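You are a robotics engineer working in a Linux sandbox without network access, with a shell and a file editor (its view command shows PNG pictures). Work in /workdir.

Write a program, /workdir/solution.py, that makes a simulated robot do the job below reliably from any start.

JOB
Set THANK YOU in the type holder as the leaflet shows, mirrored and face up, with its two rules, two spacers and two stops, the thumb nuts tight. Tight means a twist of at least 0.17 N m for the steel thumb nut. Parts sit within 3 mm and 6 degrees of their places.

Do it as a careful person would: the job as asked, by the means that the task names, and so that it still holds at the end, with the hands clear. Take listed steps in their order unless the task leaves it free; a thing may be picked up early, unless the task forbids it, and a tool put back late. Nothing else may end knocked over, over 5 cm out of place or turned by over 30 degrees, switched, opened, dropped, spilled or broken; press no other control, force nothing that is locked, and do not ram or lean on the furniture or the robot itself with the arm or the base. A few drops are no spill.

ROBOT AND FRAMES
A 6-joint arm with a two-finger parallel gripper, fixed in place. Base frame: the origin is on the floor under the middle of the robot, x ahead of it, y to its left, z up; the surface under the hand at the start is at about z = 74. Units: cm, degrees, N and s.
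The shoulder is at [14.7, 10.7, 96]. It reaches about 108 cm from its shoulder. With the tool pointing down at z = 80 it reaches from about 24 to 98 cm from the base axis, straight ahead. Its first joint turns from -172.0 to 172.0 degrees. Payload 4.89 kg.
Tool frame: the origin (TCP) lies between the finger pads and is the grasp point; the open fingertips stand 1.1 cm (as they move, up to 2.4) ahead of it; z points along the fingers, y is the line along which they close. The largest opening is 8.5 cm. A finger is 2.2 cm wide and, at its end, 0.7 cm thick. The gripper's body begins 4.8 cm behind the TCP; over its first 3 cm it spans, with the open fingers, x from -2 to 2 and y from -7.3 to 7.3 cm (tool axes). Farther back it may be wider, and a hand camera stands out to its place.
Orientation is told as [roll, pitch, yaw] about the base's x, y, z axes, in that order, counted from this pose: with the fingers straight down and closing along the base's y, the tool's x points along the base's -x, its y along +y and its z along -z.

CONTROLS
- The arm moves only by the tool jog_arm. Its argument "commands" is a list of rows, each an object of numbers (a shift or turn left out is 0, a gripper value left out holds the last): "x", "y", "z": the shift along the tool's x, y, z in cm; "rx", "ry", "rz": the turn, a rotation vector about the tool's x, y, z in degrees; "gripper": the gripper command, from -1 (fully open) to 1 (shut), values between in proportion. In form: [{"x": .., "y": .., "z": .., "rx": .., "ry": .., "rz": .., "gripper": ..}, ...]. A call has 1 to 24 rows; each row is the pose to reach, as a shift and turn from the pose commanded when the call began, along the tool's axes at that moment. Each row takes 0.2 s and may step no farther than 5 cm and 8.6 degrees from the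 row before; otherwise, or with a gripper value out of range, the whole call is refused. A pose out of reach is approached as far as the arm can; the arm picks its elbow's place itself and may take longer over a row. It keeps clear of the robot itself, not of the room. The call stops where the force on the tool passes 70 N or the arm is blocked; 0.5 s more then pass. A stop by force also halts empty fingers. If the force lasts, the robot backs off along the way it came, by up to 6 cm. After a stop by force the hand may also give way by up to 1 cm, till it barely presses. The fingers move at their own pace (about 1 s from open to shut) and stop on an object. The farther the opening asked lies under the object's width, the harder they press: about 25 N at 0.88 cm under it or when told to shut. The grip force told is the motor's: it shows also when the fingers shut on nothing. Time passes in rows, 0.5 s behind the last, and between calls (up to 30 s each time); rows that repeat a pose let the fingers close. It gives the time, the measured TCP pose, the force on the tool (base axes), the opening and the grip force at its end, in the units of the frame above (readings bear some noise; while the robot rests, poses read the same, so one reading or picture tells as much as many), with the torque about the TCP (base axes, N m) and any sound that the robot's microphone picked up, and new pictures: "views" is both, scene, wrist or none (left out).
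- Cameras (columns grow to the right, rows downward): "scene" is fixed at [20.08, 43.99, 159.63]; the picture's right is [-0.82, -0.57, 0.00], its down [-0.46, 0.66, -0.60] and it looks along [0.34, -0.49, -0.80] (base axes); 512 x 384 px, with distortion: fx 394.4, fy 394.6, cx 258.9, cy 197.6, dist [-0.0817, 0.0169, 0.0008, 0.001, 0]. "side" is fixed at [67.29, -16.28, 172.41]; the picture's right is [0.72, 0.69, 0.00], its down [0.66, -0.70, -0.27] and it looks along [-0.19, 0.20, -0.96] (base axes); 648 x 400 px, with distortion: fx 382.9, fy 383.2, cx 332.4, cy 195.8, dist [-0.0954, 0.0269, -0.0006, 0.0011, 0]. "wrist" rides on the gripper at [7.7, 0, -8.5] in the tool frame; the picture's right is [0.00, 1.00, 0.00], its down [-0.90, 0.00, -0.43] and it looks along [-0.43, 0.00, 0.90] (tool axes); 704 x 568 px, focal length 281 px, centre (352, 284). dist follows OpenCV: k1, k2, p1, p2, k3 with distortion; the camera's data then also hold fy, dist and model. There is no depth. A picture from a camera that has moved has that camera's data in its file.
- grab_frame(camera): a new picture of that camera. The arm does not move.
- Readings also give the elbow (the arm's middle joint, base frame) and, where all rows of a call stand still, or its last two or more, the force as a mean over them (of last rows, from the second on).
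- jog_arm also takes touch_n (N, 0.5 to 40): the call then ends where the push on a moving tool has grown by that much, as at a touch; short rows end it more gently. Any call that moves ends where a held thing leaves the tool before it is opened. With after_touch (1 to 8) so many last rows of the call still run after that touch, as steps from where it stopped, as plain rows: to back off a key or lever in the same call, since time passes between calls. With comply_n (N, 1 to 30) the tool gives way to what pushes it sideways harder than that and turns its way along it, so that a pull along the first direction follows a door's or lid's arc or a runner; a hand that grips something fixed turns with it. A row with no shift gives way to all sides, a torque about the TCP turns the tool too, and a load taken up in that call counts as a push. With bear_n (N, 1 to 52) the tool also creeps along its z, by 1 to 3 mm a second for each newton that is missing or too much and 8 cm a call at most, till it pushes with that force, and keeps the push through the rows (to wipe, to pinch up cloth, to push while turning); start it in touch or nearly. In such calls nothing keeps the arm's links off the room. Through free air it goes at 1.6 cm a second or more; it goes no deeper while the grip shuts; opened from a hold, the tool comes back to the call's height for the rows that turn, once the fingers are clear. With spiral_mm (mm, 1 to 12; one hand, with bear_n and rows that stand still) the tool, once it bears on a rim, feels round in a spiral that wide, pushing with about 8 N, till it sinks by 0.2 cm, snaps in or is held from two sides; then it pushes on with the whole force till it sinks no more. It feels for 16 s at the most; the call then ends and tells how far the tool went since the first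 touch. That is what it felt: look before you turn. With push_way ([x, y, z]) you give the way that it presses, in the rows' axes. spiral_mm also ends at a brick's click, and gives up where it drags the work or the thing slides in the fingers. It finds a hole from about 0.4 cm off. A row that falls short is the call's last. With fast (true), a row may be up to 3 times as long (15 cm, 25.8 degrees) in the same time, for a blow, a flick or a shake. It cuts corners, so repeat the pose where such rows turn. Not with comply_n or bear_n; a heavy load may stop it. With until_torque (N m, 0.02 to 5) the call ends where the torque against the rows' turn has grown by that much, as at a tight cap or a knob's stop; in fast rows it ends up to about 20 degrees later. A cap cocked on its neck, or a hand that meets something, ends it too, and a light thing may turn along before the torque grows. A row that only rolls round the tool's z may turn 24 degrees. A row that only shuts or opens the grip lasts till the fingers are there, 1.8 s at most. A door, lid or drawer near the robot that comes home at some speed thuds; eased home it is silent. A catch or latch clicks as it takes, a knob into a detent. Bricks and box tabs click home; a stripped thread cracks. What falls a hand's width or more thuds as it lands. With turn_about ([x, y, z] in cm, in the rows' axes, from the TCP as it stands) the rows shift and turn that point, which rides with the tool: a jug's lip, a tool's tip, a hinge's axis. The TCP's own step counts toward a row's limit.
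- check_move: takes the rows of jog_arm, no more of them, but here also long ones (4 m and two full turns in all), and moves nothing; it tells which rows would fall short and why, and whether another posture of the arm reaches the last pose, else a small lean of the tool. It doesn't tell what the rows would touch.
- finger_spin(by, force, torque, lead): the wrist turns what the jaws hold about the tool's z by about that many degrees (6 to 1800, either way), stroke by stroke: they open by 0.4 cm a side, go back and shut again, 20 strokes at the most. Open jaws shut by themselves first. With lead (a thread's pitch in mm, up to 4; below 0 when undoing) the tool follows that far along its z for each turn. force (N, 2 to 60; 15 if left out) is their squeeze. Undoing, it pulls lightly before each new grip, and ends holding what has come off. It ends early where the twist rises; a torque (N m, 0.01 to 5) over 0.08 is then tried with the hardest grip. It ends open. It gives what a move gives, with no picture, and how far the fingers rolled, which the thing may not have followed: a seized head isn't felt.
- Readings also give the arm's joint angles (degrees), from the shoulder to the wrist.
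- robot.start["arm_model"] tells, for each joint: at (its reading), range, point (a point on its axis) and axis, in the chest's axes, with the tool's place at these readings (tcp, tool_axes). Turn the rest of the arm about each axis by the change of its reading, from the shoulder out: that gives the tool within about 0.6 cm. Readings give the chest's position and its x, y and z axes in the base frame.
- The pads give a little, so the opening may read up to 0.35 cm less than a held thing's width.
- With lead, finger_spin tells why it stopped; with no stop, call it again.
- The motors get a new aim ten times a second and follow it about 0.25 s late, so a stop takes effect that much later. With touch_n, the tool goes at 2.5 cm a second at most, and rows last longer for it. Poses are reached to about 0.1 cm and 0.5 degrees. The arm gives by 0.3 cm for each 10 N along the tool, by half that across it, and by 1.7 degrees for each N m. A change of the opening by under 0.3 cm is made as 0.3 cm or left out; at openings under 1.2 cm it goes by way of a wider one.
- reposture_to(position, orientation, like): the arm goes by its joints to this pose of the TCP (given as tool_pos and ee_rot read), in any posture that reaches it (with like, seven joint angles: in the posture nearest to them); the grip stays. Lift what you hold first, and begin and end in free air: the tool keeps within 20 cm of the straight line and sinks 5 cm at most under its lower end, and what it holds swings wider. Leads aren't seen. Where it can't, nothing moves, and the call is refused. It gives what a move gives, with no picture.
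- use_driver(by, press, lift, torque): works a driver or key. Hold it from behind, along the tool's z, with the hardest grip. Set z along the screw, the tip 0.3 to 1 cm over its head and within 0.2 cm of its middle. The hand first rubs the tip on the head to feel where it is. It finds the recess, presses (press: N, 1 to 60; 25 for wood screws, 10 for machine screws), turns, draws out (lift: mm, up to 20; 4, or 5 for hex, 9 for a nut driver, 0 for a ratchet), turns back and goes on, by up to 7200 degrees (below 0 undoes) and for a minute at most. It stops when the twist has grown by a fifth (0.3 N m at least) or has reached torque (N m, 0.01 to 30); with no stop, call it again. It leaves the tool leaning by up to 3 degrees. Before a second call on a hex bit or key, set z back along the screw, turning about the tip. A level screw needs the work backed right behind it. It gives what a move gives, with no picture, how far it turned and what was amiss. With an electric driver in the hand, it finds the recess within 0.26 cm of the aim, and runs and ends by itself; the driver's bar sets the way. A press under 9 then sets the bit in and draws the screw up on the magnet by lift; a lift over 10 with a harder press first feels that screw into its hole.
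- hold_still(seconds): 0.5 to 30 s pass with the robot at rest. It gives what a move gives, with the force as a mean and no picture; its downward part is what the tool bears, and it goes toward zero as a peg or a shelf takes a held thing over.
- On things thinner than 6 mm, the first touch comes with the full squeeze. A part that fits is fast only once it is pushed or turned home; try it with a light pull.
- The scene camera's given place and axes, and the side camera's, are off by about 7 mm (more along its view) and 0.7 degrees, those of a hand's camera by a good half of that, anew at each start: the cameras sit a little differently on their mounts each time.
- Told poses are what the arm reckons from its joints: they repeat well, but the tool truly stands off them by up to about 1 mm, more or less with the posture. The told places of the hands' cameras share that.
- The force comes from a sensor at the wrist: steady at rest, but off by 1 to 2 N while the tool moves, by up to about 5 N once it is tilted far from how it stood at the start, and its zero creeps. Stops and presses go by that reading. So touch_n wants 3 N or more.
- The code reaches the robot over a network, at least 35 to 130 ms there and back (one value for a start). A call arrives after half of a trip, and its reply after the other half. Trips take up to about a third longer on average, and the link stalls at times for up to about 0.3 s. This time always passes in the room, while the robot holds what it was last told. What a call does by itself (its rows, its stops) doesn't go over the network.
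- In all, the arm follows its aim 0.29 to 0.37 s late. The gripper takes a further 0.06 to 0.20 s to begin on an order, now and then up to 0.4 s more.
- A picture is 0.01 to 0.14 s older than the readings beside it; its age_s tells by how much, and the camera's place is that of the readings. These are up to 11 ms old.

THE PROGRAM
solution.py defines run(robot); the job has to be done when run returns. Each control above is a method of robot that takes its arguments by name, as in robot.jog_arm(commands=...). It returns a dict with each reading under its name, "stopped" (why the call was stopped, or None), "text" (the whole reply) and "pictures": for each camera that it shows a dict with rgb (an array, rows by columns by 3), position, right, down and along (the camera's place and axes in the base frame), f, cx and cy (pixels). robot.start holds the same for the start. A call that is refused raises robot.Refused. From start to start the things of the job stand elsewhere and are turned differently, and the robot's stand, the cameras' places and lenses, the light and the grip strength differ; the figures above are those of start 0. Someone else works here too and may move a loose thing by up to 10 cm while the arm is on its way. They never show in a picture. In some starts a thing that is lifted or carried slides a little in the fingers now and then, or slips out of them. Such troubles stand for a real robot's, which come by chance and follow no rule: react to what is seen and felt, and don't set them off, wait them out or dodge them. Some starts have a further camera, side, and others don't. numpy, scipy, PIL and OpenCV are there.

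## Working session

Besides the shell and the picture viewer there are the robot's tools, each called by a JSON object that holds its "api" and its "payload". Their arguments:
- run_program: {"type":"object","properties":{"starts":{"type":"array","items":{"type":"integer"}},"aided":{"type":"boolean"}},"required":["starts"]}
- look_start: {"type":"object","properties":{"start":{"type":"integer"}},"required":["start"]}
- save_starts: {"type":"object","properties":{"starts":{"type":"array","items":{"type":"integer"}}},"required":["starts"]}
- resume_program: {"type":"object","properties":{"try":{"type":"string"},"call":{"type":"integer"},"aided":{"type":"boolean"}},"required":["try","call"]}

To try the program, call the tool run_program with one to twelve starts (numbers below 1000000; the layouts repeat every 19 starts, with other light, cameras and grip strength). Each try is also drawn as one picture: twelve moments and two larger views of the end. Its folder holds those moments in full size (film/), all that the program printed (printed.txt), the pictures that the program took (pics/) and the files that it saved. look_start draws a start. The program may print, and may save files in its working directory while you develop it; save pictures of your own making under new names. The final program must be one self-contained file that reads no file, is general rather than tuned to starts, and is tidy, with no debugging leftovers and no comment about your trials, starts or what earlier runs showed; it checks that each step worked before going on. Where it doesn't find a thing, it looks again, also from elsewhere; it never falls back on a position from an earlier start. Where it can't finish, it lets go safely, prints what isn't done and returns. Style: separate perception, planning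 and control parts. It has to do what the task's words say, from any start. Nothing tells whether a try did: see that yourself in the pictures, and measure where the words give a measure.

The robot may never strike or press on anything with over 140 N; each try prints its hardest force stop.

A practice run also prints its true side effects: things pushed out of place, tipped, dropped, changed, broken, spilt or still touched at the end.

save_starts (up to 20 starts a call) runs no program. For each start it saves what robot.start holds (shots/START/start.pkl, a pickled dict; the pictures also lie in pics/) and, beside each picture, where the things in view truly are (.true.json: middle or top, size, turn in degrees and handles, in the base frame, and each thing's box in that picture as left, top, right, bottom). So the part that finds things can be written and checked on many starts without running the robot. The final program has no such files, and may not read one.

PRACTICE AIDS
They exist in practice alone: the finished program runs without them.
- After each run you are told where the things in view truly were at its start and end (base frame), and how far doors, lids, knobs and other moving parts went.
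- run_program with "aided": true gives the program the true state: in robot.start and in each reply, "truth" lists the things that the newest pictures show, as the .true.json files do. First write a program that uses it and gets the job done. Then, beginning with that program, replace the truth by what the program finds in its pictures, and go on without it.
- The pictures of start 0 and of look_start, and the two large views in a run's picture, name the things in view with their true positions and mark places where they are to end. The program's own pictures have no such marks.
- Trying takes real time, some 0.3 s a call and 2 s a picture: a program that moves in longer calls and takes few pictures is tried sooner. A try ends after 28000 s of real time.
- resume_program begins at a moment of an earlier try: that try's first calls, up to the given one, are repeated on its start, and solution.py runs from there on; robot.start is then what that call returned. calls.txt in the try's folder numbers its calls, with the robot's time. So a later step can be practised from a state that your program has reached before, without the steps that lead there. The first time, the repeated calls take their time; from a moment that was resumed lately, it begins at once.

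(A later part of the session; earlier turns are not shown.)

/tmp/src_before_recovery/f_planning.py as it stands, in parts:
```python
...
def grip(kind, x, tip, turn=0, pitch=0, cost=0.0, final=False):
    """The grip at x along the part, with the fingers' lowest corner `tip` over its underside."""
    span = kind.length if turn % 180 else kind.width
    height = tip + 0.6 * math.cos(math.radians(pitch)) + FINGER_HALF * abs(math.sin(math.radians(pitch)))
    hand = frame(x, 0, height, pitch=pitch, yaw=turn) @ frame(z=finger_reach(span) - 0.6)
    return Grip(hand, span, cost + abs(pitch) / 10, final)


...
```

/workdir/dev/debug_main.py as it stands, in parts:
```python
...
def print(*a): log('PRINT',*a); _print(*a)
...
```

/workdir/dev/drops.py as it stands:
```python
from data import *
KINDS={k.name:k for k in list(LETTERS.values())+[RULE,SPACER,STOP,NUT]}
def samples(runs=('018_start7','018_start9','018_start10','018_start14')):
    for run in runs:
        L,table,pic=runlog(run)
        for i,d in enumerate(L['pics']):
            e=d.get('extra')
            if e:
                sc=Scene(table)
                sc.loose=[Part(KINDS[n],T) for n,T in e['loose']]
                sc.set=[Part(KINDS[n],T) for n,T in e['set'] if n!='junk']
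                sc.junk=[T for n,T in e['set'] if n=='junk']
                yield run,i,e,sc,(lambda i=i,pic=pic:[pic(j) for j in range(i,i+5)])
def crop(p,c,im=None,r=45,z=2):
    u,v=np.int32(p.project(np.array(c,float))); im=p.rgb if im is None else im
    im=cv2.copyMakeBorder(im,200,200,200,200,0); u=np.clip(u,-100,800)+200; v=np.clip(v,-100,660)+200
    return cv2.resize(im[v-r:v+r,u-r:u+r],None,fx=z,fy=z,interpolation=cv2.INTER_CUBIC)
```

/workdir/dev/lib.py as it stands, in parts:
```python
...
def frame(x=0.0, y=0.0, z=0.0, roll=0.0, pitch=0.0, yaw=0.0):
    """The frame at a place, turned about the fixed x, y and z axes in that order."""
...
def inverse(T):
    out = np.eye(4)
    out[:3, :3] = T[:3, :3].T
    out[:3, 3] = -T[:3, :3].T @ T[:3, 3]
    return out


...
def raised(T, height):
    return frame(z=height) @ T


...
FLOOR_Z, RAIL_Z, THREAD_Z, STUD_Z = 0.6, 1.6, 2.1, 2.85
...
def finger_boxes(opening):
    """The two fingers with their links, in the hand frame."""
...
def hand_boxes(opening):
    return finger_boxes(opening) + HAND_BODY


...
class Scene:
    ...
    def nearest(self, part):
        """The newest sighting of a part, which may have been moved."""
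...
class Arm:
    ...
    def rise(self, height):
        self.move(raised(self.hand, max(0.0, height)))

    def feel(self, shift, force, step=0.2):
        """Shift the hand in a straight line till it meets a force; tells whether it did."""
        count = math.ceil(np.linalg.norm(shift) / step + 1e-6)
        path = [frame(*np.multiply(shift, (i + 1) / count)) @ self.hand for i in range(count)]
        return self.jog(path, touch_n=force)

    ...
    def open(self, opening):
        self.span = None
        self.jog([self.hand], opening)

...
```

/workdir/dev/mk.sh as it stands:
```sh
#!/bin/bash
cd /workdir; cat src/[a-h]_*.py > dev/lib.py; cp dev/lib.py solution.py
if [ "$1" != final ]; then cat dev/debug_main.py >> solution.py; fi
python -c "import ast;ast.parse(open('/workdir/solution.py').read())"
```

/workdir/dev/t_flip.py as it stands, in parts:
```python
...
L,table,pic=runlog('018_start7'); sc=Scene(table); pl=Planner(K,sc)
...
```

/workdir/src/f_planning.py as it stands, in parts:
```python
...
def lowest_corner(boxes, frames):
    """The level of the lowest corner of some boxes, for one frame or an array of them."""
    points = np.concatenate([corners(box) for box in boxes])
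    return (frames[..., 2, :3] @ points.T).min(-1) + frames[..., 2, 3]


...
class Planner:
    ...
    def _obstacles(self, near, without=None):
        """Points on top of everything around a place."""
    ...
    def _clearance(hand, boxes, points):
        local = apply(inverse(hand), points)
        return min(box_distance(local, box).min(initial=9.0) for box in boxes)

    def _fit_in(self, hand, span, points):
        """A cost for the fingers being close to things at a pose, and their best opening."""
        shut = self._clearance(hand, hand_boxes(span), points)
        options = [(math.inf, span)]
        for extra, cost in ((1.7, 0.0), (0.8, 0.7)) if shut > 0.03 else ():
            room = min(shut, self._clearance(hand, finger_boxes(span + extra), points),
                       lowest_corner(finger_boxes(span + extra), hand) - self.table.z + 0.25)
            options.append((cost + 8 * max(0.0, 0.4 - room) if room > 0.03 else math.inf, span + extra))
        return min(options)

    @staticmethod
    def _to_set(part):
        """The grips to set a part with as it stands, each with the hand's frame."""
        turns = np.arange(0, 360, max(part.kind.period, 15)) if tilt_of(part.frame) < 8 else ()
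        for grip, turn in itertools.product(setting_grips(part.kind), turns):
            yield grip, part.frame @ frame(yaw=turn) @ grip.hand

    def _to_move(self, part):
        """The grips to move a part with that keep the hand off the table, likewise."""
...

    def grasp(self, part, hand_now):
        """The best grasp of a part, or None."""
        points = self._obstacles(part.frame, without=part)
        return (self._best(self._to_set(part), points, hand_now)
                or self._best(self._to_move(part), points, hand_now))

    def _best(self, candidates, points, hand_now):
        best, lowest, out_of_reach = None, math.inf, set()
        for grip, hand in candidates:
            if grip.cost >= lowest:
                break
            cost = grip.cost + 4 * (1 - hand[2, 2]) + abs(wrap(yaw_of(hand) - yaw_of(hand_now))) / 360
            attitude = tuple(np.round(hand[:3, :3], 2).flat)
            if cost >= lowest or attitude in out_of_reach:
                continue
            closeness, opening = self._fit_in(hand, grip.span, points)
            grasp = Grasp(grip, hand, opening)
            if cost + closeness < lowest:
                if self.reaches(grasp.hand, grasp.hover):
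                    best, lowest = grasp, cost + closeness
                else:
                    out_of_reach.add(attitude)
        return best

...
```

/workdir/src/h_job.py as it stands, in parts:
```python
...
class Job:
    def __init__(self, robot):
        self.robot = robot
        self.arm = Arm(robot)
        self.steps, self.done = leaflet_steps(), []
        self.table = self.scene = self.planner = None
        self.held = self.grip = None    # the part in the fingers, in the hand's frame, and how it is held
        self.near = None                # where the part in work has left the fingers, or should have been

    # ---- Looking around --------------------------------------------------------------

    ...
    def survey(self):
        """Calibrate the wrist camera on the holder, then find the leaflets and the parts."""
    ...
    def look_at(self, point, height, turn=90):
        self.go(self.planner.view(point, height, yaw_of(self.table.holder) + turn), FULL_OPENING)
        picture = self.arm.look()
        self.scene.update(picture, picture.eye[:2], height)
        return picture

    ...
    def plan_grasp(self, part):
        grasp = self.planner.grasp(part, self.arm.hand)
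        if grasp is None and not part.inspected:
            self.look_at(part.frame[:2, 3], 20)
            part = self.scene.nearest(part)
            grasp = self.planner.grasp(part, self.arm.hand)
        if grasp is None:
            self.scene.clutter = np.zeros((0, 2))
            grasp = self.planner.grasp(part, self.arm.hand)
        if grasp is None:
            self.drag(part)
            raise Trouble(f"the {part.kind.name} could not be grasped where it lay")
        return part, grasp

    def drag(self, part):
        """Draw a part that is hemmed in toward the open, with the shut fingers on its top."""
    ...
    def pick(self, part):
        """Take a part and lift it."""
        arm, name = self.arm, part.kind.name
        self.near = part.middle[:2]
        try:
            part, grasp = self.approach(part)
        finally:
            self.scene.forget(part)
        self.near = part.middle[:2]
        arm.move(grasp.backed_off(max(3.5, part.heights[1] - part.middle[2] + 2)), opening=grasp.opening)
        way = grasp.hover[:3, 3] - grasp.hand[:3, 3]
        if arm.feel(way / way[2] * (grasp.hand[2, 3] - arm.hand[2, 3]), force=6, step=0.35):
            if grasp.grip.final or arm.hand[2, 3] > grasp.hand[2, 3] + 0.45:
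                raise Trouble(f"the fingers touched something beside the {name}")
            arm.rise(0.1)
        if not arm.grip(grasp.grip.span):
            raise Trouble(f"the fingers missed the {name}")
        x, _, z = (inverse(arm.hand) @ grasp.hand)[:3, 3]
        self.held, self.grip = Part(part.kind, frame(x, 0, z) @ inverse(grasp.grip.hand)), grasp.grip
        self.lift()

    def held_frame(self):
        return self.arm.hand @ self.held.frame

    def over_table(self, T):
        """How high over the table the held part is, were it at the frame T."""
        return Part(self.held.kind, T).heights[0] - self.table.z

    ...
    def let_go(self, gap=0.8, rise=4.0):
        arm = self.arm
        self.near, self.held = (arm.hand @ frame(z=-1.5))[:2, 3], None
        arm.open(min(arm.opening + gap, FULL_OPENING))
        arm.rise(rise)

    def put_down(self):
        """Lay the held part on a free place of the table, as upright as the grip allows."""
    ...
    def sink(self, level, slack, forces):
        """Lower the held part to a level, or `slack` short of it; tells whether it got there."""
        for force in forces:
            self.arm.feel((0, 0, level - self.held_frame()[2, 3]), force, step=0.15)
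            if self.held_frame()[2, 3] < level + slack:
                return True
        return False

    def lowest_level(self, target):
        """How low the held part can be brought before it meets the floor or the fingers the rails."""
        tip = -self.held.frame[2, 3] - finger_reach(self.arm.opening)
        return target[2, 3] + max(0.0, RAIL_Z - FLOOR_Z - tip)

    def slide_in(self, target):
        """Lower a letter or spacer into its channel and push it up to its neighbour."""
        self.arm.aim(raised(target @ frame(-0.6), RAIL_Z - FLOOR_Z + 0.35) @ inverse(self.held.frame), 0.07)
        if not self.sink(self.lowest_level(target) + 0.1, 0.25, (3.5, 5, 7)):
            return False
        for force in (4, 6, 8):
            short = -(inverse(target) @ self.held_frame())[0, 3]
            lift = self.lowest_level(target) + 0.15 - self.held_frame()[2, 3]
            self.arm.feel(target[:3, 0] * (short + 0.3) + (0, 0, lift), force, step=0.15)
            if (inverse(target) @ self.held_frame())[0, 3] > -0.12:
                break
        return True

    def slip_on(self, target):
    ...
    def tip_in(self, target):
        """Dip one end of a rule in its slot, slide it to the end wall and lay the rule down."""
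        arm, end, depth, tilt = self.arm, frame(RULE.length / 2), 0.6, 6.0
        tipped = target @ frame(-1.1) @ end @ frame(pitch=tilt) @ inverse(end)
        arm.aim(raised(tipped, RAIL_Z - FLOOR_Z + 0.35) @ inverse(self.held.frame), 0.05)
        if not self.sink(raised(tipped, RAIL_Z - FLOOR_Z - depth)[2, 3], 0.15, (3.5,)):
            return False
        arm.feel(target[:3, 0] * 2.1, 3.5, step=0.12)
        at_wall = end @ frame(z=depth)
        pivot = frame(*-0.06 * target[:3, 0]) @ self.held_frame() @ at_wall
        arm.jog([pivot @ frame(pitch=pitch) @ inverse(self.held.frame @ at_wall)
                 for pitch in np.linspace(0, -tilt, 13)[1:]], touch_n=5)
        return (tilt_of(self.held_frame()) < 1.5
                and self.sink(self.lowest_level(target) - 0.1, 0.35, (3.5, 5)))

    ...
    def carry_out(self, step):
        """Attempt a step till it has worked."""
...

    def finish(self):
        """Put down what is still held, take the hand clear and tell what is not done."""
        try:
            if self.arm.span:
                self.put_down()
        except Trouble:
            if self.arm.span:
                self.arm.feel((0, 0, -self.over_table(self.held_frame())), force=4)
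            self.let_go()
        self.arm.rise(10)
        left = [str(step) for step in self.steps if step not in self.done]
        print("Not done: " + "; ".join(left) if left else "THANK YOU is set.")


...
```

```bash
cd /workdir && python - <<'E'
p='src/f_planning.py'; s=open(p).read()
s=s.replace('''    def _fit_in(self, hand, span, points):
        """A cost for the fingers being close to things at a pose, and their best opening."""
        shut = self._clearance(hand, hand_boxes(span), points)
        options = [(math.inf, span)]
        for extra, cost in ((1.7, 0.0), (0.8, 0.7)) if shut > 0.03 else ():
            room = min(shut, self._clearance(hand, finger_boxes(span + extra), points),
                       lowest_corner(finger_boxes(span + extra), hand) - self.table.z + 0.25)
            options.append((cost + 8 * max(0.0, 0.4 - room) if room > 0.03 else math.inf, span + extra))
        return min(options)
''','''    def _fit_in(self, hand, span, points, least):
        """A cost for the fingers being close to things at a pose, and their best opening."""
        shut = self._clearance(hand, hand_boxes(span), points)
        options = [(math.inf, span)]
        for extra, cost in ((1.7, 0.0), (0.8, 0.7)) if shut > least else ():
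            fingers = finger_boxes(span + extra)
            room = min(shut, self._clearance(hand, fingers, points))
            if room > least and lowest_corner(fingers, hand) > self.table.z - 0.05:
                options.append((cost + 8 * max(0.0, 0.4 - room), span + extra))
        return min(options)
''')
s=s.replace('''    def grasp(self, part, hand_now):
        """The best grasp of a part, or None."""
        points = self._obstacles(part.frame, without=part)
        return (self._best(self._to_set(part), points, hand_now)
                or self._best(self._to_move(part), points, hand_now))

    def _best(self, candidates, points, hand_now):''','''    def grasp(self, part, hand_now, room=0.0):
        """The best grasp of a part that leaves the fingers some room, or None."""
        points = self._obstacles(part.frame, without=part)
        return (self._best(self._to_set(part), points, hand_now, room + 0.03)
                or self._best(self._to_move(part), points, hand_now, room + 0.1))

    def _best(self, candidates, points, hand_now, room):''')
s=s.replace("self._fit_in(hand, grip.span, points)","self._fit_in(hand, grip.span, points, room)")
open(p,'w').write(s)

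p='src/h_job.py'; s=open(p).read()
s=s.replace('''        self.near = None                # where the part in work has left the fingers, or should have been
''','''        self.near = None                # where the part in work has left the fingers, or should have been
        self.room = 0.0                 # the room that the fingers ask for since they last bumped into something
''')
s=s.replace('''        grasp = self.planner.grasp(part, self.arm.hand)
        if grasp is None and not part.inspected:
            self.look_at(part.frame[:2, 3], 20)
            part = self.scene.nearest(part)
            grasp = self.planner.grasp(part, self.arm.hand)
        if grasp is None:
            self.scene.clutter = np.zeros((0, 2))
            grasp = self.planner.grasp(part, self.arm.hand)
        if grasp is None:
            self.drag(part)
''','''        grasp = self.planner.grasp(part, self.arm.hand, self.room)
        if grasp is None and not part.inspected:
            self.look_at(part.frame[:2, 3], 20)
            part = self.scene.nearest(part)
            grasp = self.planner.grasp(part, self.arm.hand, self.room)
        if grasp is None:
            self.scene.clutter = np.zeros((0, 2))
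            grasp = self.planner.grasp(part, self.arm.hand, self.room)
        if grasp is None:
            self.room = 0.0
            self.drag(part)
''')
s=s.replace('''            if grasp.grip.final or arm.hand[2, 3] > grasp.hand[2, 3] + 0.45:
                raise''','''            self.room += 0.12
            if grasp.grip.final or arm.hand[2, 3] > grasp.hand[2, 3] + 0.45:
                raise''')
s=s.replace('''        x, _, z = (inverse(arm.hand) @ grasp.hand)[:3, 3]
''','''        self.room = 0.0
        x, _, z = (inverse(arm.hand) @ grasp.hand)[:3, 3]
''')
s=s.replace('''        for force in (4, 6, 8):
            short = -(inverse(target) @ self.held_frame())[0, 3]
            lift = self.lowest_level(target) + 0.15 - self.held_frame()[2, 3]
            self.arm.feel(target[:3, 0] * (short + 0.3) + (0, 0, lift), force, step=0.15)
            if (inverse(target) @ self.held_frame())[0, 3] > -0.12:
                break
        return True
''','''        self.push_up(target, self.lowest_level(target) + 0.15, 0.3)
        return True
''')
s=s.replace('''    def slide_in(self, target):''','''    def push_up(self, target, level, beyond):
        """Slide the held part along the holder, at a level, till it meets the wall or its neighbour."""
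        for force in (4, 6, 8):
            short = -(inverse(target) @ self.held_frame())[0, 3]
            if short < 0.12:
                break
            shift = target[:3, 0] * (short + beyond) + (0, 0, level - self.held_frame()[2, 3])
            self.arm.feel(shift, force, step=0.15)

    def slide_in(self, target):''')
s=s.replace('''        if not self.sink(raised(tipped, RAIL_Z - FLOOR_Z - depth)[2, 3], 0.15, (3.5,)):
            return False
        arm.feel(target[:3, 0] * 2.1, 3.5, step=0.12)
''','''        level = tipped[2, 3] + RAIL_Z - FLOOR_Z - depth
        if not self.sink(level, 0.2, (3.5, 5)):
            return False
        self.push_up(target, level, 0.7)
''')
i=s.index('    def finish(self):')
s=s[:i]+'''    def release(self):
        """Empty the fingers: on a free place if there is one, else on what lies below."""
        try:
            self.put_down()
        except Trouble:
            if self.arm.span:
                self.arm.feel((0, 0, -self.over_table(self.held_frame())), force=4)
            self.let_go()

    def finish(self):
        """Put down what is still held, take the hand clear and tell what is not done."""
        try:
            if self.arm.span:
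                self.release()
            self.arm.rise(10)
        except Trouble as trouble:
            print("The hand may not be clear:", trouble)
        left = [str(step) for step in self.steps if step not in self.done]
        print("Not done: " + "; ".join(left) if left else "THANK YOU is set.")


def run(robot):
    job = Job(robot)
    try:
        job.survey()
        for step in job.steps:
            job.carry_out(step)
    except Trouble as trouble:
        print("Stopped:", trouble)
    finally:
        job.finish()
'''
open(p,'w').write(s)
E
git -C /workdir status >/dev/null 2>&1 || echo nogit; bash dev/mk.sh; cd dev && ./r t_flip.py 2>&1 </dev/null | tail -3; cat r; sed -n 1,30p t_plan.py
```

```text
nogit
#!/bin/bash
# run python from stdin inside dev/
export OMP_NUM_THREADS=1; cd /workdir/dev; cat > _tmp.py; python _tmp.py "$@"
from data import *
for i in range(19):
    st=pickle.load(open(f'/workdir/shots/{i}/start.pkl','rb')); K=Kinematics(st)
    if i in STARTS:
        H,m,P=survey(i); H[2,3]=74; tb=Table(H,P[0]); tb.find_leaflets(P)
    else:
        sc,H=guess_holder(Picture(st['pictures']['scene']),np.array([50,0.]),100,0.6,74,range(0,360,5)); tb=Table(H,Picture(st['pictures']['scene']))
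    S=Scene(tb); kinds=dict(LETTERS,rule=RULE,stop=STOP,nut=NUT,spacer=SPACER)
    S.loose=[Part(kinds[n],frame(*c[:2],74,yaw=y)) for n,c,y in truth(i)]; pl=Planner(K,S); out=[]; t0=time.time()
    for p in S.loose:
        g=pl.grasp(p,H)
        if g is None: out.append(p.kind.name+':NONE')
        elif g.grip.cost>0 or g.opening-g.grip.span<1: out.append(f"{p.kind.name}:{'' if g.grip.final else 'MOVE'}{np.round(coordinates(g.grip.hand)[[0,4,5]],1).tolist()}o{g.opening-g.grip.span:.1f}")
    print(i,len(S.loose),round(time.time()-t0,1),*out)
```

```bash
cd /workdir/dev && OMP_NUM_THREADS=1 python t_plan.py 2>&1 | tail -20; OMP_NUM_THREADS=1 timeout 500 python t_flip.py 12 2>&1 | tail -12
```

```text
0 16 0.2
1 16 0.1 T:[-0.4, 0.0, 0.0]o0.8 K:[-0.3, 0.0, 0.0]o0.8
2 16 0.4 nut:MOVE[0.0, -10.0, -90.0]o1.7
3 16 0.1
4 16 0.3 T:[-0.4, 0.0, 180.0]o1.7 U:[-0.3, 0.0, 180.0]o1.7
5 16 0.1
6 16 0.4 stop:[1.7, 0.0, 0.0]o0.8 nut:MOVE[0.0, -10.0, 90.0]o1.7
7 16 0.1
8 16 0.6 spacer:MOVE[0.0, -20.0, 90.0]o1.7
9 16 0.1
10 16 0.1 Y:[-0.3, 0.0, 180.0]o1.7 U:[-0.3, 0.0, 0.0]o0.8
11 16 0.6 stop:MOVE[1.7, -0.0, 180.0]o1.7 stop:MOVE[1.4, 10.0, 180.0]o1.7
12 16 0.3
13 16 0.5 spacer:MOVE[0.0, -0.0, -90.0]o1.7 Y:MOVE[0.0, 10.0, 90.0]o1.7
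14 16 3.2 N:MOVE[0.5, 10.0, 0.0]o1.7 nut:MOVE[0.4, -10.0, 180.0]o1.7
15 16 0.2 K:MOVE[0.3, 10.0, 0.0]o1.7 stop:MOVE[1.7, -0.0, 180.0]o1.7
16 16 0.1
17 16 0.4
18 16 1.5 K:[-0.3, 0.0, 180.0]o1.7 Y:[-0.3, 0.0, 180.0]o1.7 O:MOVE[1.1, 10.0, 0.0]o0.8 stop:MOVE[1.0, -20.0, 0.0]o1.7
nut 5788 0.1
   ['c20.0 span1.30 -0>-0 drop-0.09', 'c9.6 span2.28 -30>60 drop0.22', 'final'] 0.1
   ['c5.3 span2.28 60>-30 drop0.05', 'final'] 0.0
   ['c27.7 span2.28 60>-30 drop0.17', 'c5.3 span2.28 60>-30 drop0.05', 'final'] 0.1
stop 18323 0.3
   ['c20.0 span5.90 -0>-0 drop-0.22', 'c5.4 span5.90 -30>60 drop0.05', 'final'] 0.1
   ['c1.8 span2.54 60>-30 drop-0.02', 'final'] 0.0
   ['c20.9 span2.54 50>-40 drop-2.21', 'c2.0 span2.54 -30>60 drop-0.02', 'final'] 0.1
rule 19290 0.4
   ['c22.9 span2.34 50>-40 drop-4.60', 'c1.4 span1.27 -40>50 drop-0.08', 'final'] 0.2
   ['c0.9 span1.27 50>-40 drop-0.54', 'final'] 0.1
   ['c21.4 span1.27 -40>50 drop-4.20', 'c0.9 span1.27 -50>40 drop-0.08', 'final'] 0.2
```

{"api": "run_program", "payload": {"starts": [19,20,21,22,23,24,25,26,27,28]}}

```text
start 19: the program ran to its end; ended at 917 s after 292 calls; force stops 0; side effects: none; picture: runs/021_start19/film.png
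truly, at the start (base frame, cm): brass letter t middle [61.2, 32.0, 75.2], turned -98.0 degrees; brass letter h middle [73.8, 14.0, 75.2], turned -140.0 degrees; brass letter a middle [45.2, 28.8, 75.2], turned 22.0 degrees; brass letter n middle [51.6, 17.8, 75.2], turned 153.0 degrees; brass letter k middle [69.0, 12.9, 75.2], turned 96.0 degrees; blank spacer middle [48.9, -29.2, 75.0], turned -58.0 degrees; brass letter y middle [56.4, 14.5, 75.2], turned 115.0 degrees; brass letter o middle [70.7, 29.1, 75.2], turned 130.0 degrees; brass letter u middle [43.5, 3.8, 75.2], turned 122.0 degrees; blank spacer middle [64.1, -26.3, 75.0], turned -166.0 degrees; brass rule middle [50.7, -19.2, 75.2], turned 35.0 degrees; line stop middle [44.2, -10.4, 75.0], turned 2.0 degrees; brass rule middle [42.3, -2.2, 75.2], turned 13.0 degrees; line stop middle [61.6, -12.4, 75.0], turned -118.0 degrees; steel thumb nut middle [73.0, -18.1, 74.6], turned 49.0 degrees; steel thumb nut middle [70.8, -13.4, 74.6], turned 33.0 degrees
truly, at the end (base frame, cm): brass letter t middle [64.3, -5.7, 75.8], turned -90.0 degrees; brass letter h middle [64.3, -3.8, 75.8], turned -90.0 degrees; brass letter a middle [64.3, -1.7, 75.8], turned -90.0 degrees; brass letter n middle [64.3, 0.5, 75.8], turned 90.0 degrees; brass letter k middle [64.3, 2.5, 75.8], turned -90.0 degrees; blank spacer middle [59.7, 2.4, 75.6], turned -90.0 degrees; brass letter y middle [59.7, -3.6, 75.8], turned -90.0 degrees; brass letter o middle [59.7, -1.5, 75.8], turned 90.0 degrees; brass letter u middle [59.7, 0.5, 75.8], turned -90.0 degrees; blank spacer middle [59.7, -5.6, 75.6], turned -90.0 degrees; brass rule middle [55.7, -1.6, 75.8], turned 90.0 degrees; line stop middle [59.7, 6.5, 75.6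], turned -90.0 degrees; brass rule middle [68.3, -1.6, 75.8], turned -90.0 degrees; line stop middle [64.3, 6.5, 75.6], turned -90.0 degrees; steel thumb nut middle [59.7, 8.3, 76.1], turned 50.0 degrees; steel thumb nut middle [64.3, 8.3, 76.1], turned 34.0 degrees
THANK YOU is set.

start 20: the program ran to its end; ended at 892 s after 302 calls; force stops 0; side effects: none; picture: runs/021_start20/film.png
truly, at the start (base frame, cm): brass letter t middle [72.9, -4.8, 75.2], turned 114.0 degrees; brass letter h middle [51.4, 20.7, 75.2], turned 123.0 degrees; brass letter a middle [44.9, 34.3, 75.2], turned -62.0 degrees; brass letter n middle [72.9, 19.0, 75.2], turned -101.0 degrees; brass letter k middle [71.7, 12.0, 75.2], turned 117.0 degrees; blank spacer middle [70.0, -19.6, 75.0], turned 20.0 degrees; brass letter y middle [56.9, 27.3, 75.2], turned -91.0 degrees; brass letter o middle [46.6, -4.9, 75.2], turned 116.0 degrees; brass letter u middle [43.8, 21.1, 75.2], turned 147.0 degrees; blank spacer middle [84.7, -28.1, 75.0], turned 122.0 degrees; brass rule middle [39.5, -17.9, 75.2], turned 104.0 degrees; line stop middle [50.0, -17.9, 75.0], turned 26.0 degrees; brass rule middle [44.6, 4.6, 75.2], turned -120.0 degrees; line stop middle [62.1, -20.7, 75.0], turned 62.0 degrees; steel thumb nut middle [70.5, -36.0, 74.6], turned -150.0 degrees; steel thumb nut middle [47.5, -11.6, 74.6], turned -103.0 degrees
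truly, at the end (base frame, cm): brass letter t middle [64.3, -5.7, 75.8], turned -90.0 degrees; brass letter h middle [64.3, -3.8, 75.8], turned 90.0 degrees; brass letter a middle [64.3, -1.7, 75.8], turned -90.0 degrees; brass letter n middle [64.3, 0.5, 75.8], turned -90.0 degrees; brass letter k middle [64.3, 2.5, 75.8], turned -90.0 degrees; blank spacer middle [59.7, -5.6, 75.6], turned 90.0 degrees; brass letter y middle [59.7, -3.6, 75.8], turned -90.0 degrees; brass letter o middle [59.7, -1.5, 75.8], turned 90.0 degrees; brass letter u middle [59.7, 0.5, 75.8], turned -90.0 degrees; blank spacer middle [59.7, 2.4, 75.6], turned 90.0 degrees; brass rule middle [55.8, -1.5, 75.8], turned 90.0 degrees; line stop middle [59.7, 6.5, 75.6], turned -90.0 degrees; brass rule middle [68.3, -1.6, 75.8], turned -90.0 degrees; line stop middle [64.3, 6.5, 75.6], turned -90.0 degrees; steel thumb nut middle [59.7, 8.3, 76.1], turned 135.0 degrees; steel thumb nut middle [64.3, 8.3, 76.1], turned -100.0 degrees
K on the first line's side: the fingers missed the K
THANK YOU is set.

start 21: the program ran to its end; ended at 882 s after 315 calls; force stops 0; side effects: none; picture: runs/021_start21/film.png
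truly, at the start (base frame, cm): brass letter t middle [86.7, 2.2, 75.2], turned 103.0 degrees; brass letter h middle [84.5, -5.6, 75.2], turned 2.0 degrees; brass letter a middle [80.8, 7.3, 75.2], turned -129.0 degrees; brass letter n middle [92.3, 3.3, 75.2], turned 67.0 degrees; brass letter k middle [69.7, 9.7, 75.2], turned 135.0 degrees; blank spacer middle [69.1, -44.7, 75.0], turned 150.0 degrees; brass letter y middle [59.5, -8.1, 75.2], turned 142.0 degrees; brass letter o middle [76.0, 12.8, 75.2], turned 87.0 degrees; brass letter u middle [78.0, -3.6, 75.2], turned -118.0 degrees; blank spacer middle [79.9, -35.8, 75.0], turned 102.0 degrees; brass rule middle [59.5, -20.0, 75.2], turned -15.0 degrees; line stop middle [64.6, -36.5, 75.0], turned -100.0 degrees; brass rule middle [77.6, -51.0, 75.2], turned -128.0 degrees; line stop middle [60.5, -26.0, 75.0], turned 32.0 degrees; steel thumb nut middle [72.9, -63.3, 74.6], turned -37.0 degrees; steel thumb nut middle [70.7, -39.4, 74.6], turned -14.0 degrees
truly, at the end (base frame, cm): brass letter t middle [79.3, -30.7, 75.8], turned -90.0 degrees; brass letter h middle [79.3, -28.8, 75.8], turned 90.0 degrees; brass letter a middle [79.3, -26.7, 75.8], turned -90.0 degrees; brass letter n middle [79.3, -24.5, 75.8], turned 90.0 degrees; brass letter k middle [79.3, -22.5, 75.8], turned -90.0 degrees; blank spacer middle [74.7, -22.6, 75.6], turned 90.0 degrees; brass letter y middle [74.7, -28.6, 75.8], turned -90.0 degrees; brass letter o middle [74.7, -26.5, 75.8], turned 90.0 degrees; brass letter u middle [74.7, -24.5, 75.8], turned -90.0 degrees; blank spacer middle [74.7, -30.6, 75.6], turned 90.0 degrees; brass rule middle [83.3, -26.6, 75.8], turned -90.0 degrees; line stop middle [74.7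, -18.6, 75.6], turned -90.0 degrees; brass rule middle [70.7, -26.5, 75.8], turned -90.0 degrees; line stop middle [79.3, -18.6, 75.6], turned -90.0 degrees; steel thumb nut middle [74.7, -16.7, 76.1], turned -1.0 degrees; steel thumb nut middle [79.3, -16.7, 76.1], turned -8.0 degrees
THANK YOU is set.

start 22: the program ran to its end; ended at 1060 s after 340 calls; force stops 0; side effects: none; picture: runs/021_start22/film.png
truly, at the start (base frame, cm): brass letter t middle [50.1, 19.2, 75.2], turned -108.0 degrees; brass letter h middle [56.0, 29.4, 75.2], turned -14.0 degrees; brass letter a middle [44.1, 39.8, 75.2], turned 79.0 degrees; brass letter n middle [52.6, -3.8, 75.2], turned -27.0 degrees; brass letter k middle [55.3, 22.4, 75.2], turned 166.0 degrees; blank spacer middle [65.3, -20.8, 75.0], turned 88.0 degrees; brass letter y middle [38.3, 8.3, 75.2], turned -119.0 degrees; brass letter o middle [64.9, 32.2, 75.2], turned 114.0 degrees; brass letter u middle [48.9, 4.9, 75.2], turned -13.0 degrees; blank spacer middle [42.5, 0.4, 75.0], turned 97.0 degrees; brass rule middle [74.5, -26.5, 75.2], turned 148.0 degrees; line stop middle [45.4, 12.2, 75.0], turned -147.0 degrees; brass rule middle [57.8, -8.9, 75.2], turned 11.0 degrees; line stop middle [63.8, -29.4, 75.0], turned -81.0 degrees; steel thumb nut middle [69.2, -15.2, 74.6], turned -149.0 degrees; steel thumb nut middle [71.6, -7.2, 74.6], turned -74.0 degrees
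truly, at the end (base frame, cm): brass letter t middle [64.3, -0.7, 75.8], turned -90.0 degrees; brass letter h middle [64.3, 1.2, 75.8], turned -90.0 degrees; brass letter a middle [64.3, 3.3, 75.8], turned -90.0 degrees; brass letter n middle [64.3, 5.5, 75.8], turned -90.0 degrees; brass letter k middle [64.3, 7.5, 75.8], turned -90.0 degrees; blank spacer middle [59.7, 7.5, 75.6], turned 90.0 degrees; brass letter y middle [59.7, 1.4, 75.8], turned -90.0 degrees; brass letter o middle [59.7, 3.5, 75.8], turned 90.0 degrees; brass letter u middle [59.7, 5.5, 75.8], turned -90.0 degrees; blank spacer middle [59.7, -0.6, 75.6], turned 90.0 degrees; brass rule middle [55.7, 3.5, 75.8], turned 90.0 degrees; line stop middle [64.3, 11.5, 75.6], turned -90.0 degrees; brass rule middle [68.2, 3.5, 75.8], turned -90.0 degrees; line stop middle [59.7, 11.4, 75.6], turned -90.0 degrees; steel thumb nut middle [59.7, 13.3, 76.1], turned -170.0 degrees; steel thumb nut middle [64.3, 13.3, 76.1], turned -69.0 degrees
nut on the first line's side: the nut does not get tight
nut on the second line's side: the nut does not get tight
THANK YOU is set.

start 23: the program ran to its end; ended at 824 s after 310 calls; force stops 0; side effects: none; picture: runs/021_start23/film.png
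truly, at the start (base frame, cm): brass letter t middle [54.1, 23.2, 75.2], turned -159.0 degrees; brass letter h middle [57.2, 32.7, 75.2], turned 155.0 degrees; brass letter a middle [82.1, 9.3, 75.2], turned -74.0 degrees; brass letter n middle [71.4, 46.9, 75.2], turned -97.0 degrees; brass letter k middle [60.6, 21.8, 75.2], turned 43.0 degrees; blank spacer middle [60.9, 2.2, 75.0], turned -149.0 degrees; brass letter y middle [68.9, 33.7, 75.2], turned 73.0 degrees; brass letter o middle [69.5, 21.6, 75.2], turned -136.0 degrees; brass letter u middle [82.6, 17.8, 75.2], turned -161.0 degrees; blank spacer middle [72.4, -7.6, 75.0], turned 20.0 degrees; brass rule middle [46.0, -1.7, 75.2], turned -121.0 degrees; line stop middle [78.4, -13.4, 75.0], turned 105.0 degrees; brass rule middle [67.1, -21.3, 75.2], turned -42.0 degrees; line stop middle [86.5, -27.6, 75.0], turned 65.0 degrees; steel thumb nut middle [61.4, -6.1, 74.6], turned -172.0 degrees; steel thumb nut middle [77.3, -25.8, 74.6], turned -80.0 degrees
truly, at the end (base frame, cm): brass letter t middle [74.3, -0.7, 75.8], turned -90.0 degrees; brass letter h middle [74.3, 1.2, 75.8], turned -90.0 degrees; brass letter a middle [74.3, 3.3, 75.8], turned -90.0 degrees; brass letter n middle [74.3, 5.5, 75.8], turned -90.0 degrees; brass letter k middle [74.3, 7.5, 75.8], turned -90.0 degrees; blank spacer middle [69.7, -0.6, 75.6], turned -90.0 degrees; brass letter y middle [69.7, 1.4, 75.8], turned -90.0 degrees; brass letter o middle [69.7, 3.5, 75.8], turned -90.0 degrees; brass letter u middle [69.7, 5.5, 75.8], turned -90.0 degrees; blank spacer middle [69.7, 7.4, 75.6], turned 90.0 degrees; brass rule middle [78.2, 3.4, 75.8], turned -90.0 degrees; line stop middle [74.3, 11.5, 75.6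], turned -90.0 degrees; brass rule middle [65.7, 3.4, 75.8], turned -90.0 degrees; line stop middle [69.7, 11.5, 75.6], turned -90.0 degrees; steel thumb nut middle [74.3, 13.3, 76.1], turned -170.0 degrees; steel thumb nut middle [69.7, 13.3, 76.1], turned -124.0 degrees
THANK YOU is set.

start 24: the program ran to its end; ended at 1070 s after 408 calls; force stops 0; side effects: none; picture: runs/021_start24/film.png
truly, at the start (base frame, cm): brass letter t middle [67.0, 33.0, 75.2], turned -14.0 degrees; brass letter h middle [68.6, 26.0, 75.2], turned 10.0 degrees; brass letter a middle [52.7, 42.2, 75.2], turned -109.0 degrees; brass letter n middle [67.3, 40.3, 75.2], turned -34.0 degrees; brass letter k middle [41.1, 18.9, 75.2], turned -133.0 degrees; blank spacer middle [71.1, -13.5, 75.0], turned 33.0 degrees; brass letter y middle [76.2, 35.1, 75.2], turned 147.0 degrees; brass letter o middle [48.4, 13.5, 75.2], turned -175.0 degrees; brass letter u middle [46.2, 20.0, 75.2], turned 33.0 degrees; blank spacer middle [59.5, -27.2, 75.0], turned 67.0 degrees; brass rule middle [55.3, 17.3, 75.2], turned -113.0 degrees; line stop middle [60.1, -9.2, 75.0], turned 84.0 degrees; brass rule middle [71.9, -24.3, 75.2], turned -145.0 degrees; line stop middle [49.5, -10.8, 75.0], turned 125.0 degrees; steel thumb nut middle [87.5, -25.0, 74.6], turned -76.0 degrees; steel thumb nut middle [68.3, -7.9, 74.6], turned 35.0 degrees
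truly, at the end (base frame, cm): brass letter t middle [69.3, -0.7, 75.8], turned -90.0 degrees; brass letter h middle [69.3, 1.2, 75.8], turned -90.0 degrees; brass letter a middle [69.3, 3.3, 75.8], turned -90.0 degrees; brass letter n middle [69.3, 5.5, 75.8], turned -90.0 degrees; brass letter k middle [69.3, 7.5, 75.8], turned -90.0 degrees; blank spacer middle [64.7, -0.6, 75.6], turned 90.0 degrees; brass letter y middle [64.7, 1.4, 75.8], turned -90.0 degrees; brass letter o middle [64.7, 3.5, 75.8], turned 90.0 degrees; brass letter u middle [64.7, 5.5, 75.8], turned -90.0 degrees; blank spacer middle [64.7, 7.4, 75.6], turned 90.0 degrees; brass rule middle [73.3, 3.5, 75.8], turned 90.0 degrees; line stop middle [69.3, 11.5, 75.6], turned -90.0 degrees; brass rule middle [60.7, 3.5, 75.8], turned -90.0 degrees; line stop middle [64.7, 11.5, 75.6], turned -90.0 degrees; steel thumb nut middle [64.7, 13.3, 76.1], turned -120.0 degrees; steel thumb nut middle [69.3, 13.3, 76.1], turned 63.0 degrees
A on the first line's side: the part slipped out of the fingers
spacer on the second line's side: the part slipped out of the fingers
spacer on the second line's side: the part slipped out of the fingers
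stop on the second line's side: the part slipped out of the fingers
nut on the first line's side: the part slipped out of the fingers
THANK YOU is set.

start 25: the program ran to its end; ended at 873 s after 324 calls; force stops 0; side effects: none; picture: runs/021_start25/film.png
truly, at the start (base frame, cm): brass letter t middle [71.3, 14.4, 75.2], turned 65.0 degrees; brass letter h middle [79.2, 15.7, 75.2], turned 58.0 degrees; brass letter a middle [57.7, 1.7, 75.2], turned -166.0 degrees; brass letter n middle [53.3, -0.9, 75.2], turned -4.0 degrees; brass letter k middle [80.0, 6.5, 75.2], turned -40.0 degrees; blank spacer middle [69.7, -36.6, 75.0], turned 150.0 degrees; brass letter y middle [63.7, 29.1, 75.2], turned -64.0 degrees; brass letter o middle [77.3, -21.3, 75.2], turned -138.0 degrees; brass letter u middle [86.8, 20.7, 75.2], turned -62.0 degrees; blank spacer middle [70.0, -23.1, 75.0], turned -41.0 degrees; brass rule middle [57.4, -17.2, 75.2], turned 90.0 degrees; line stop middle [87.8, -34.1, 75.0], turned 4.0 degrees; brass rule middle [71.7, -47.5, 75.2], turned 159.0 degrees; line stop middle [75.1, -30.7, 75.0], turned -114.0 degrees; steel thumb nut middle [86.2, -49.7, 74.6], turned 136.0 degrees; steel thumb nut middle [69.1, -29.1, 74.6], turned -51.0 degrees
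truly, at the end (base frame, cm): brass letter t middle [74.3, -15.7, 75.8], turned -90.0 degrees; brass letter h middle [74.3, -13.8, 75.8], turned -90.0 degrees; brass letter a middle [74.3, -11.7, 75.8], turned -90.0 degrees; brass letter n middle [74.3, -9.5, 75.8], turned -90.0 degrees; brass letter k middle [74.3, -7.5, 75.8], turned -90.0 degrees; blank spacer middle [69.7, -7.5, 75.6], turned 90.0 degrees; brass letter y middle [69.7, -13.6, 75.8], turned -90.0 degrees; brass letter o middle [69.7, -11.5, 75.8], turned -90.0 degrees; brass letter u middle [69.7, -9.4, 75.8], turned -90.0 degrees; blank spacer middle [69.7, -15.6, 75.6], turned -90.0 degrees; brass rule middle [78.3, -11.5, 75.8], turned 90.0 degrees; line stop middle [69.7, -3.5, 75.6], turned -90.0 degrees; brass rule middle [65.8, -11.5, 75.8], turned 90.0 degrees; line stop middle [74.3, -3.5, 75.6], turned -90.0 degrees; steel thumb nut middle [69.7, -1.7, 76.1], turned 173.0 degrees; steel thumb nut middle [74.3, -1.7, 76.1], turned -50.0 degrees
H on the first line's side: the fingers missed the H
THANK YOU is set.

start 26: the program ran to its end; ended at 989 s after 331 calls; force stops 0; side effects: none; picture: runs/021_start26/film.png
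truly, at the start (base frame, cm): brass letter t middle [50.0, 13.9, 75.2], turned 31.0 degrees; brass letter h middle [56.6, 6.1, 75.2], turned -159.0 degrees; brass letter a middle [47.8, -8.3, 75.2], turned -176.0 degrees; brass letter n middle [42.4, -8.0, 75.2], turned -131.0 degrees; brass letter k middle [51.4, 7.0, 75.2], turned 120.0 degrees; blank spacer middle [61.0, -39.1, 75.0], turned -85.0 degrees; brass letter y middle [69.9, -22.7, 75.2], turned 92.0 degrees; brass letter o middle [68.9, 20.0, 75.2], turned 144.0 degrees; brass letter u middle [55.3, 14.8, 75.2], turned -109.0 degrees; blank spacer middle [50.1, -16.1, 75.0], turned -76.0 degrees; brass rule middle [39.1, -21.1, 75.2], turned -179.0 degrees; line stop middle [62.8, -28.5, 75.0], turned 73.0 degrees; brass rule middle [50.8, -31.3, 75.2], turned 164.0 degrees; line stop middle [71.6, -40.8, 75.0], turned -86.0 degrees; steel thumb nut middle [61.7, -44.9, 74.6], turned -5.0 degrees; steel thumb nut middle [70.6, -32.8, 74.6], turned -160.0 degrees
truly, at the end (base frame, cm): brass letter t middle [64.3, -15.7, 75.8], turned -90.0 degrees; brass letter h middle [64.3, -13.8, 75.8], turned -90.0 degrees; brass letter a middle [64.3, -11.7, 75.8], turned -90.0 degrees; brass letter n middle [64.3, -9.5, 75.8], turned 90.0 degrees; brass letter k middle [64.3, -7.5, 75.8], turned -90.0 degrees; blank spacer middle [59.7, -7.6, 75.6], turned -90.0 degrees; brass letter y middle [59.7, -13.6, 75.8], turned -90.0 degrees; brass letter o middle [59.7, -11.5, 75.8], turned 90.0 degrees; brass letter u middle [59.7, -9.5, 75.8], turned -90.0 degrees; blank spacer middle [59.7, -15.6, 75.6], turned -90.0 degrees; brass rule middle [55.7, -11.6, 75.8], turned -90.0 degrees; line stop middle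 [64.3, -3.6, 75.6], turned -90.0 degrees; brass rule middle [68.3, -11.6, 75.8], turned 90.0 degrees; line stop middle [59.7, -3.5, 75.6], turned -90.0 degrees; steel thumb nut middle [59.7, -1.7, 76.1], turned 11.0 degrees; steel thumb nut middle [64.3, -1.7, 76.1], turned -160.0 degrees
T on the first line's side: the part slipped out of the fingers
N on the first line's side: the part slipped out of the fingers
THANK YOU is set.

start 27: the program ran to its end; ended at 1011 s after 389 calls; force stops 0; side effects: none; picture: runs/021_start27/film.png
truly, at the start (base frame, cm): brass letter t middle [66.0, -23.2, 75.2], turned -2.0 degrees; brass letter h middle [70.6, 13.3, 75.2], turned 55.0 degrees; brass letter a middle [68.4, 7.0, 75.2], turned -107.0 degrees; brass letter n middle [80.1, 28.1, 75.2], turned 90.0 degrees; brass letter k middle [92.6, 17.7, 75.2], turned 24.0 degrees; blank spacer middle [84.8, -34.5, 75.0], turned -42.0 degrees; brass letter y middle [70.8, 22.1, 75.2], turned -146.0 degrees; brass letter o middle [58.2, 12.4, 75.2], turned 180.0 degrees; brass letter u middle [61.5, -24.3, 75.2], turned 129.0 degrees; blank spacer middle [94.3, -44.9, 75.0], turned -128.0 degrees; brass rule middle [72.4, -38.2, 75.2], turned 12.0 degrees; line stop middle [75.0, -29.8, 75.0], turned -3.0 degrees; brass rule middle [55.9, 4.1, 75.2], turned -124.0 degrees; line stop middle [51.7, -14.9, 75.0], turned -159.0 degrees; steel thumb nut middle [82.5, -25.8, 74.6], turned -132.0 degrees; steel thumb nut middle [84.3, -16.8, 74.6], turned 98.0 degrees
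truly, at the end (base frame, cm): brass letter t middle [74.3, -15.7, 75.8], turned -90.0 degrees; brass letter h middle [74.3, -13.8, 75.8], turned -90.0 degrees; brass letter a middle [74.3, -11.7, 75.8], turned -90.0 degrees; brass letter n middle [74.3, -9.5, 75.8], turned -90.0 degrees; brass letter k middle [74.3, -7.5, 75.8], turned -90.0 degrees; blank spacer middle [69.7, -15.6, 75.6], turned -90.0 degrees; brass letter y middle [69.7, -13.6, 75.8], turned -90.0 degrees; brass letter o middle [69.7, -11.5, 75.8], turned 90.0 degrees; brass letter u middle [69.7, -9.4, 75.8], turned -90.0 degrees; blank spacer middle [69.7, -7.5, 75.6], turned -90.0 degrees; brass rule middle [65.8, -11.5, 75.8], turned 90.0 degrees; line stop middle [69.7, -3.5, 75.6], turned -90.0 degrees; brass rule middle [78.3, -11.5, 75.8], turned -90.0 degrees; line stop middle [74.3, -3.5, 75.6], turned -90.0 degrees; steel thumb nut middle [69.7, -1.7, 76.1], turned 172.0 degrees; steel thumb nut middle [74.3, -1.7, 76.1], turned 39.0 degrees
H on the first line's side: the fingers missed the H
N on the first line's side: the part slipped out of the fingers
spacer on the second line's side: the part slipped out of the fingers
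nut on the second line's side: the nut has slid in the fingers
nut on the second line's side: the part slipped out of the fingers
THANK YOU is set.

start 28: the program ran to its end; ended at 899 s after 297 calls; force stops 0; side effects: none; picture: runs/021_start28/film.png
truly, at the start (base frame, cm): brass letter t middle [69.4, 33.4, 75.2], turned -70.0 degrees; brass letter h middle [51.8, 13.6, 75.2], turned -172.0 degrees; brass letter a middle [45.9, 4.3, 75.2], turned 109.0 degrees; brass letter n middle [58.6, 17.7, 75.2], turned -30.0 degrees; brass letter k middle [38.5, 15.4, 75.2], turned 150.0 degrees; blank spacer middle [55.5, -34.8, 75.0], turned 59.0 degrees; brass letter y middle [40.7, 9.1, 75.2], turned 11.0 degrees; brass letter o middle [52.2, -11.9, 75.2], turned 16.0 degrees; brass letter u middle [57.8, 24.2, 75.2], turned -76.0 degrees; blank spacer middle [67.7, -35.2, 75.0], turned 106.0 degrees; brass rule middle [40.3, -11.8, 75.2], turned 141.0 degrees; line stop middle [46.8, -1.9, 75.0], turned -57.0 degrees; brass rule middle [89.2, -36.0, 75.2], turned -57.0 degrees; line stop middle [64.2, -20.8, 75.0], turned 49.0 degrees; steel thumb nut middle [80.5, -30.4, 74.6], turned 108.0 degrees; steel thumb nut middle [47.1, -33.3, 74.6], turned -52.0 degrees
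truly, at the end (base frame, cm): brass letter t middle [64.3, -5.7, 75.8], turned -90.0 degrees; brass letter h middle [64.3, -3.8, 75.8], turned 90.0 degrees; brass letter a middle [64.3, -1.7, 75.8], turned -90.0 degrees; brass letter n middle [64.3, 0.5, 75.8], turned -90.0 degrees; brass letter k middle [64.3, 2.5, 75.8], turned -90.0 degrees; blank spacer middle [59.7, -5.6, 75.6], turned 90.0 degrees; brass letter y middle [59.7, -3.6, 75.8], turned -90.0 degrees; brass letter o middle [59.7, -1.5, 75.8], turned 90.0 degrees; brass letter u middle [59.7, 0.6, 75.8], turned -90.0 degrees; blank spacer middle [59.7, 2.5, 75.6], turned 90.0 degrees; brass rule middle [68.3, -1.6, 75.8], turned 90.0 degrees; line stop middle [64.3, 6.5, 75.6], turned -90.0 degrees; brass rule middle [55.7, -1.6, 75.8], turned -90.0 degrees; line stop middle [59.7, 6.5, 75.6], turned -90.0 degrees; steel thumb nut middle [64.3, 8.3, 76.1], turned 110.0 degrees; steel thumb nut middle [59.7, 8.3, 76.1], turned -141.0 degrees
THANK YOU is set.
```

```bash
cd /workdir && ls runs/021_start22; for s in 19 20 21 22 23 24 25 26 27 28; do echo "== $s $(grep -m1 'grip True' runs/021_start$s/log.txt)"; grep -E " spin |PRINT nut" runs/021_start$s/log.txt | grep -v "rolled 900" | cut -c1-220 | sed 's/  */ /g; s/the twist at the wrist rose to the torque asked for/OK/'; done
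```

```text
calls.txt
film
film.png
log.pkl
log.txt
pics
printed.txt
solution.py
== 19   grip True 2.54 2.52 38.9
 spin 0.14 H[-14.947 2.325 4.396 -0.1 -0. 60.611] rolled 347.0 OK
 spin 0.0 H[-14.957 2.335 4.416 0. -0.3 -60.389] rolled 300.0 
 spin 0.185 H[-14.957 2.325 4.436 -0.4 -0.3 -2.389] rolled 0.0 OK
 spin 0.14 H[-14.926 -2.265 4.366 -0.3 0.2 57.411] rolled 347.0 OK
 spin 0.0 H[-14.946 -2.355 4.316 0. -0.5 -80.589] rolled 300.0 
 spin 0.185 H[-14.966 -2.285 4.336 -0.2 -0.3 39.111] rolled 0.0 OK
== 20   grip True 2.54 2.52 36.0
 spin 0.14 H[-14.971 2.323 4.435 0.3 -0. 60.734] rolled 347.0 OK
 spin 0.27 H[-14.971 2.363 4.415 0. -0.3 68.234] rolled 47.0 OK
 spin 0.14 H[-14.978 -2.297 4.415 0.2 -0. 60.134] rolled 347.0 OK
 spin 0.0 H[-14.958 -2.257 4.345 -0.2 0.2 -89.866] rolled 300.0 
 spin 0.185 H[-14.928 -2.257 4.355 -0.1 0.2 30.234] rolled 0.0 OK
== 21   grip True 2.54 2.52 32.6
 spin 0.14 H[-14.95 2.365 4.446 0.2 -0.2 61.846] rolled 333.0 OK
 spin 0.27 H[-14.95 2.355 4.456 0.3 -0.4 71.946] rolled 157.0 OK
 spin 0.14 H[-15.004 -2.325 4.376 0.4 0.1 58.646] rolled 348.0 OK
 spin 0.27 H[-15.024 -2.315 4.386 0.2 0.1 50.046] rolled 0.0 OK
== 22   grip True 2.54 2.52 21.1
 spin 0.14 H[-14.98 2.334 4.334 -0.3 -0. 58.511] rolled 341.0 OK
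 spin 0.0 H[-14.97 2.364 4.334 0.2 -0.2 -61.389] rolled 300.0 
 spin 0.0 H[-15.03 2.264 4.304 0.5 -0.3 -63.789] rolled 120.0 
PRINT nut on the first line's side: the nut does not get tight
 spin 0.14 H[-14.94 2.364 4.914 -0.2 -0. -13.689] rolled 1.0 OK
 spin 0.0 H[-14.98 2.364 4.974 -0.4 0.2 47.011] rolled 300.0 
 spin 0.185 H[-15.01 2.374 4.974 -0.6 0.1 7.911] rolled 31.0 OK
 spin 0.14 H[-14.977 -2.246 4.354 -0.1 -0.6 45.911] rolled 348.0 OK
 spin 0.23 H[-14.987 -2.296 4.354 -0.4 -0.1 106.411] rolled 290.0 it turns too hard, or the strokes slip, at about 0.23 N m
 spin 0.0 H[-15.037 -2.256 4.354 0.4 -0.3 -12.689] rolled 120.0 
PRINT nut on the second line's side: the nut does not get tight
 spin 0.14 H[-14.917 -2.236 4.894 -0.1 0.3 -1.089] rolled 1.0 OK
 spin 0.0 H[-14.947 -2.226 4.904 0.1 0.4 59.311] rolled 300.0 
 spin 0.185 H[-14.957 -2.236 4.914 0. 0.5 40.511] rolled 16.0 OK
== 23   grip True 2.54 2.52 40.4
 spin 0.14 H[-14.911 2.3 4.437 0.4 -0. 64.758] rolled 341.0 OK
 spin 0.27 H[-14.921 2.3 4.437 0.1 -0.1 41.358] rolled 21.0 OK
 spin 0.14 H[-14.936 -2.3 4.407 0.4 0.2 63.958] rolled 341.0 OK
 spin 0.27 H[-14.956 -2.29 4.417 0.1 0.2 42.558] rolled 14.0 OK
== 24   grip True 2.54 2.52 31.1
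PRINT nut on the first line's side: the part slipped out of the fingers
 spin 0.14 H[-14.945 2.275 4.431 -0.2 0.1 66.924] rolled 337.0 OK
 spin 0.27 H[-14.935 2.285 4.441 -0.3 0.1 49.924] rolled 0.0 OK
 spin 0.14 H[-14.923 -2.325 4.281 0.2 0.1 48.724] rolled 349.0 OK
 spin 0.27 H[-14.913 -2.295 4.271 0.3 -0. 98.624] rolled 122.0 OK
== 25   grip True 2.54 2.52 39.8
 spin 0.14 H[-14.929 2.332 4.472 0.3 -0.2 65.652] rolled 351.0 OK
 spin 0.27 H[-14.939 2.382 4.492 0.1 -0.6 75.952] rolled 41.0 OK
 spin 0.14 H[-14.983 -2.338 4.332 0.4 -0. 62.552] rolled 351.0 OK
 spin 0.27 H[-15.013 -2.328 4.332 0.2 -0.1 44.652] rolled 16.0 OK
== 26   grip True 2.54 2.56 36.4
 spin 0.14 H[-14.953 2.33 4.361 -0.2 -0. 55.747] rolled 337.0 OK
 spin 0.0 H[-14.943 2.35 4.321 -0.1 -0.2 -68.153] rolled 300.0 
 spin 0.185 H[-14.933 2.33 4.311 -0.1 -0.2 -14.353] rolled 0.0 OK
 spin 0.14 H[-14.957 -2.29 4.371 0.2 -0.3 63.247] rolled 332.0 OK
 spin 0.27 H[-14.947 -2.28 4.381 0.2 -0.4 83.647] rolled 142.0 OK
== 27   grip True 2.54 2.52 36.9
 spin 0.14 H[-14.965 2.25 4.374 0.3 -0.2 63.361] rolled 349.0 OK
 spin 0.27 H[-14.975 2.24 4.374 0.2 -0.2 62.761] rolled 0.0 OK
PRINT nut on the second line's side: the nut has slid in the fingers
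PRINT nut on the second line's side: the part slipped out of the fingers
 spin 0.14 H[-14.958 -2.32 4.354 0.3 0.1 47.961] rolled 355.0 OK
 spin 0.27 H[-14.958 -2.31 4.354 0.2 0.1 44.961] rolled 0.0 OK
== 28   grip True 2.54 2.52 36.7
 spin 0.14 H[-14.94 2.297 4.304 -0.3 -0.5 56.229] rolled 336.0 OK
 spin 0.27 H[-14.94 2.257 4.294 -0.4 -0.1 95.829] rolled 121.0 OK
 spin 0.14 H[-14.937 -2.343 4.334 0.4 0.3 63.229] rolled 349.0 OK
 spin 0.0 H[-14.877 -2.333 4.264 -0.3 0.3 -56.371] rolled 300.0 
 spin 0.185 H[-14.897 -2.313 4.294 -0.1 0.4 1.729] rolled 0.0 OK
```

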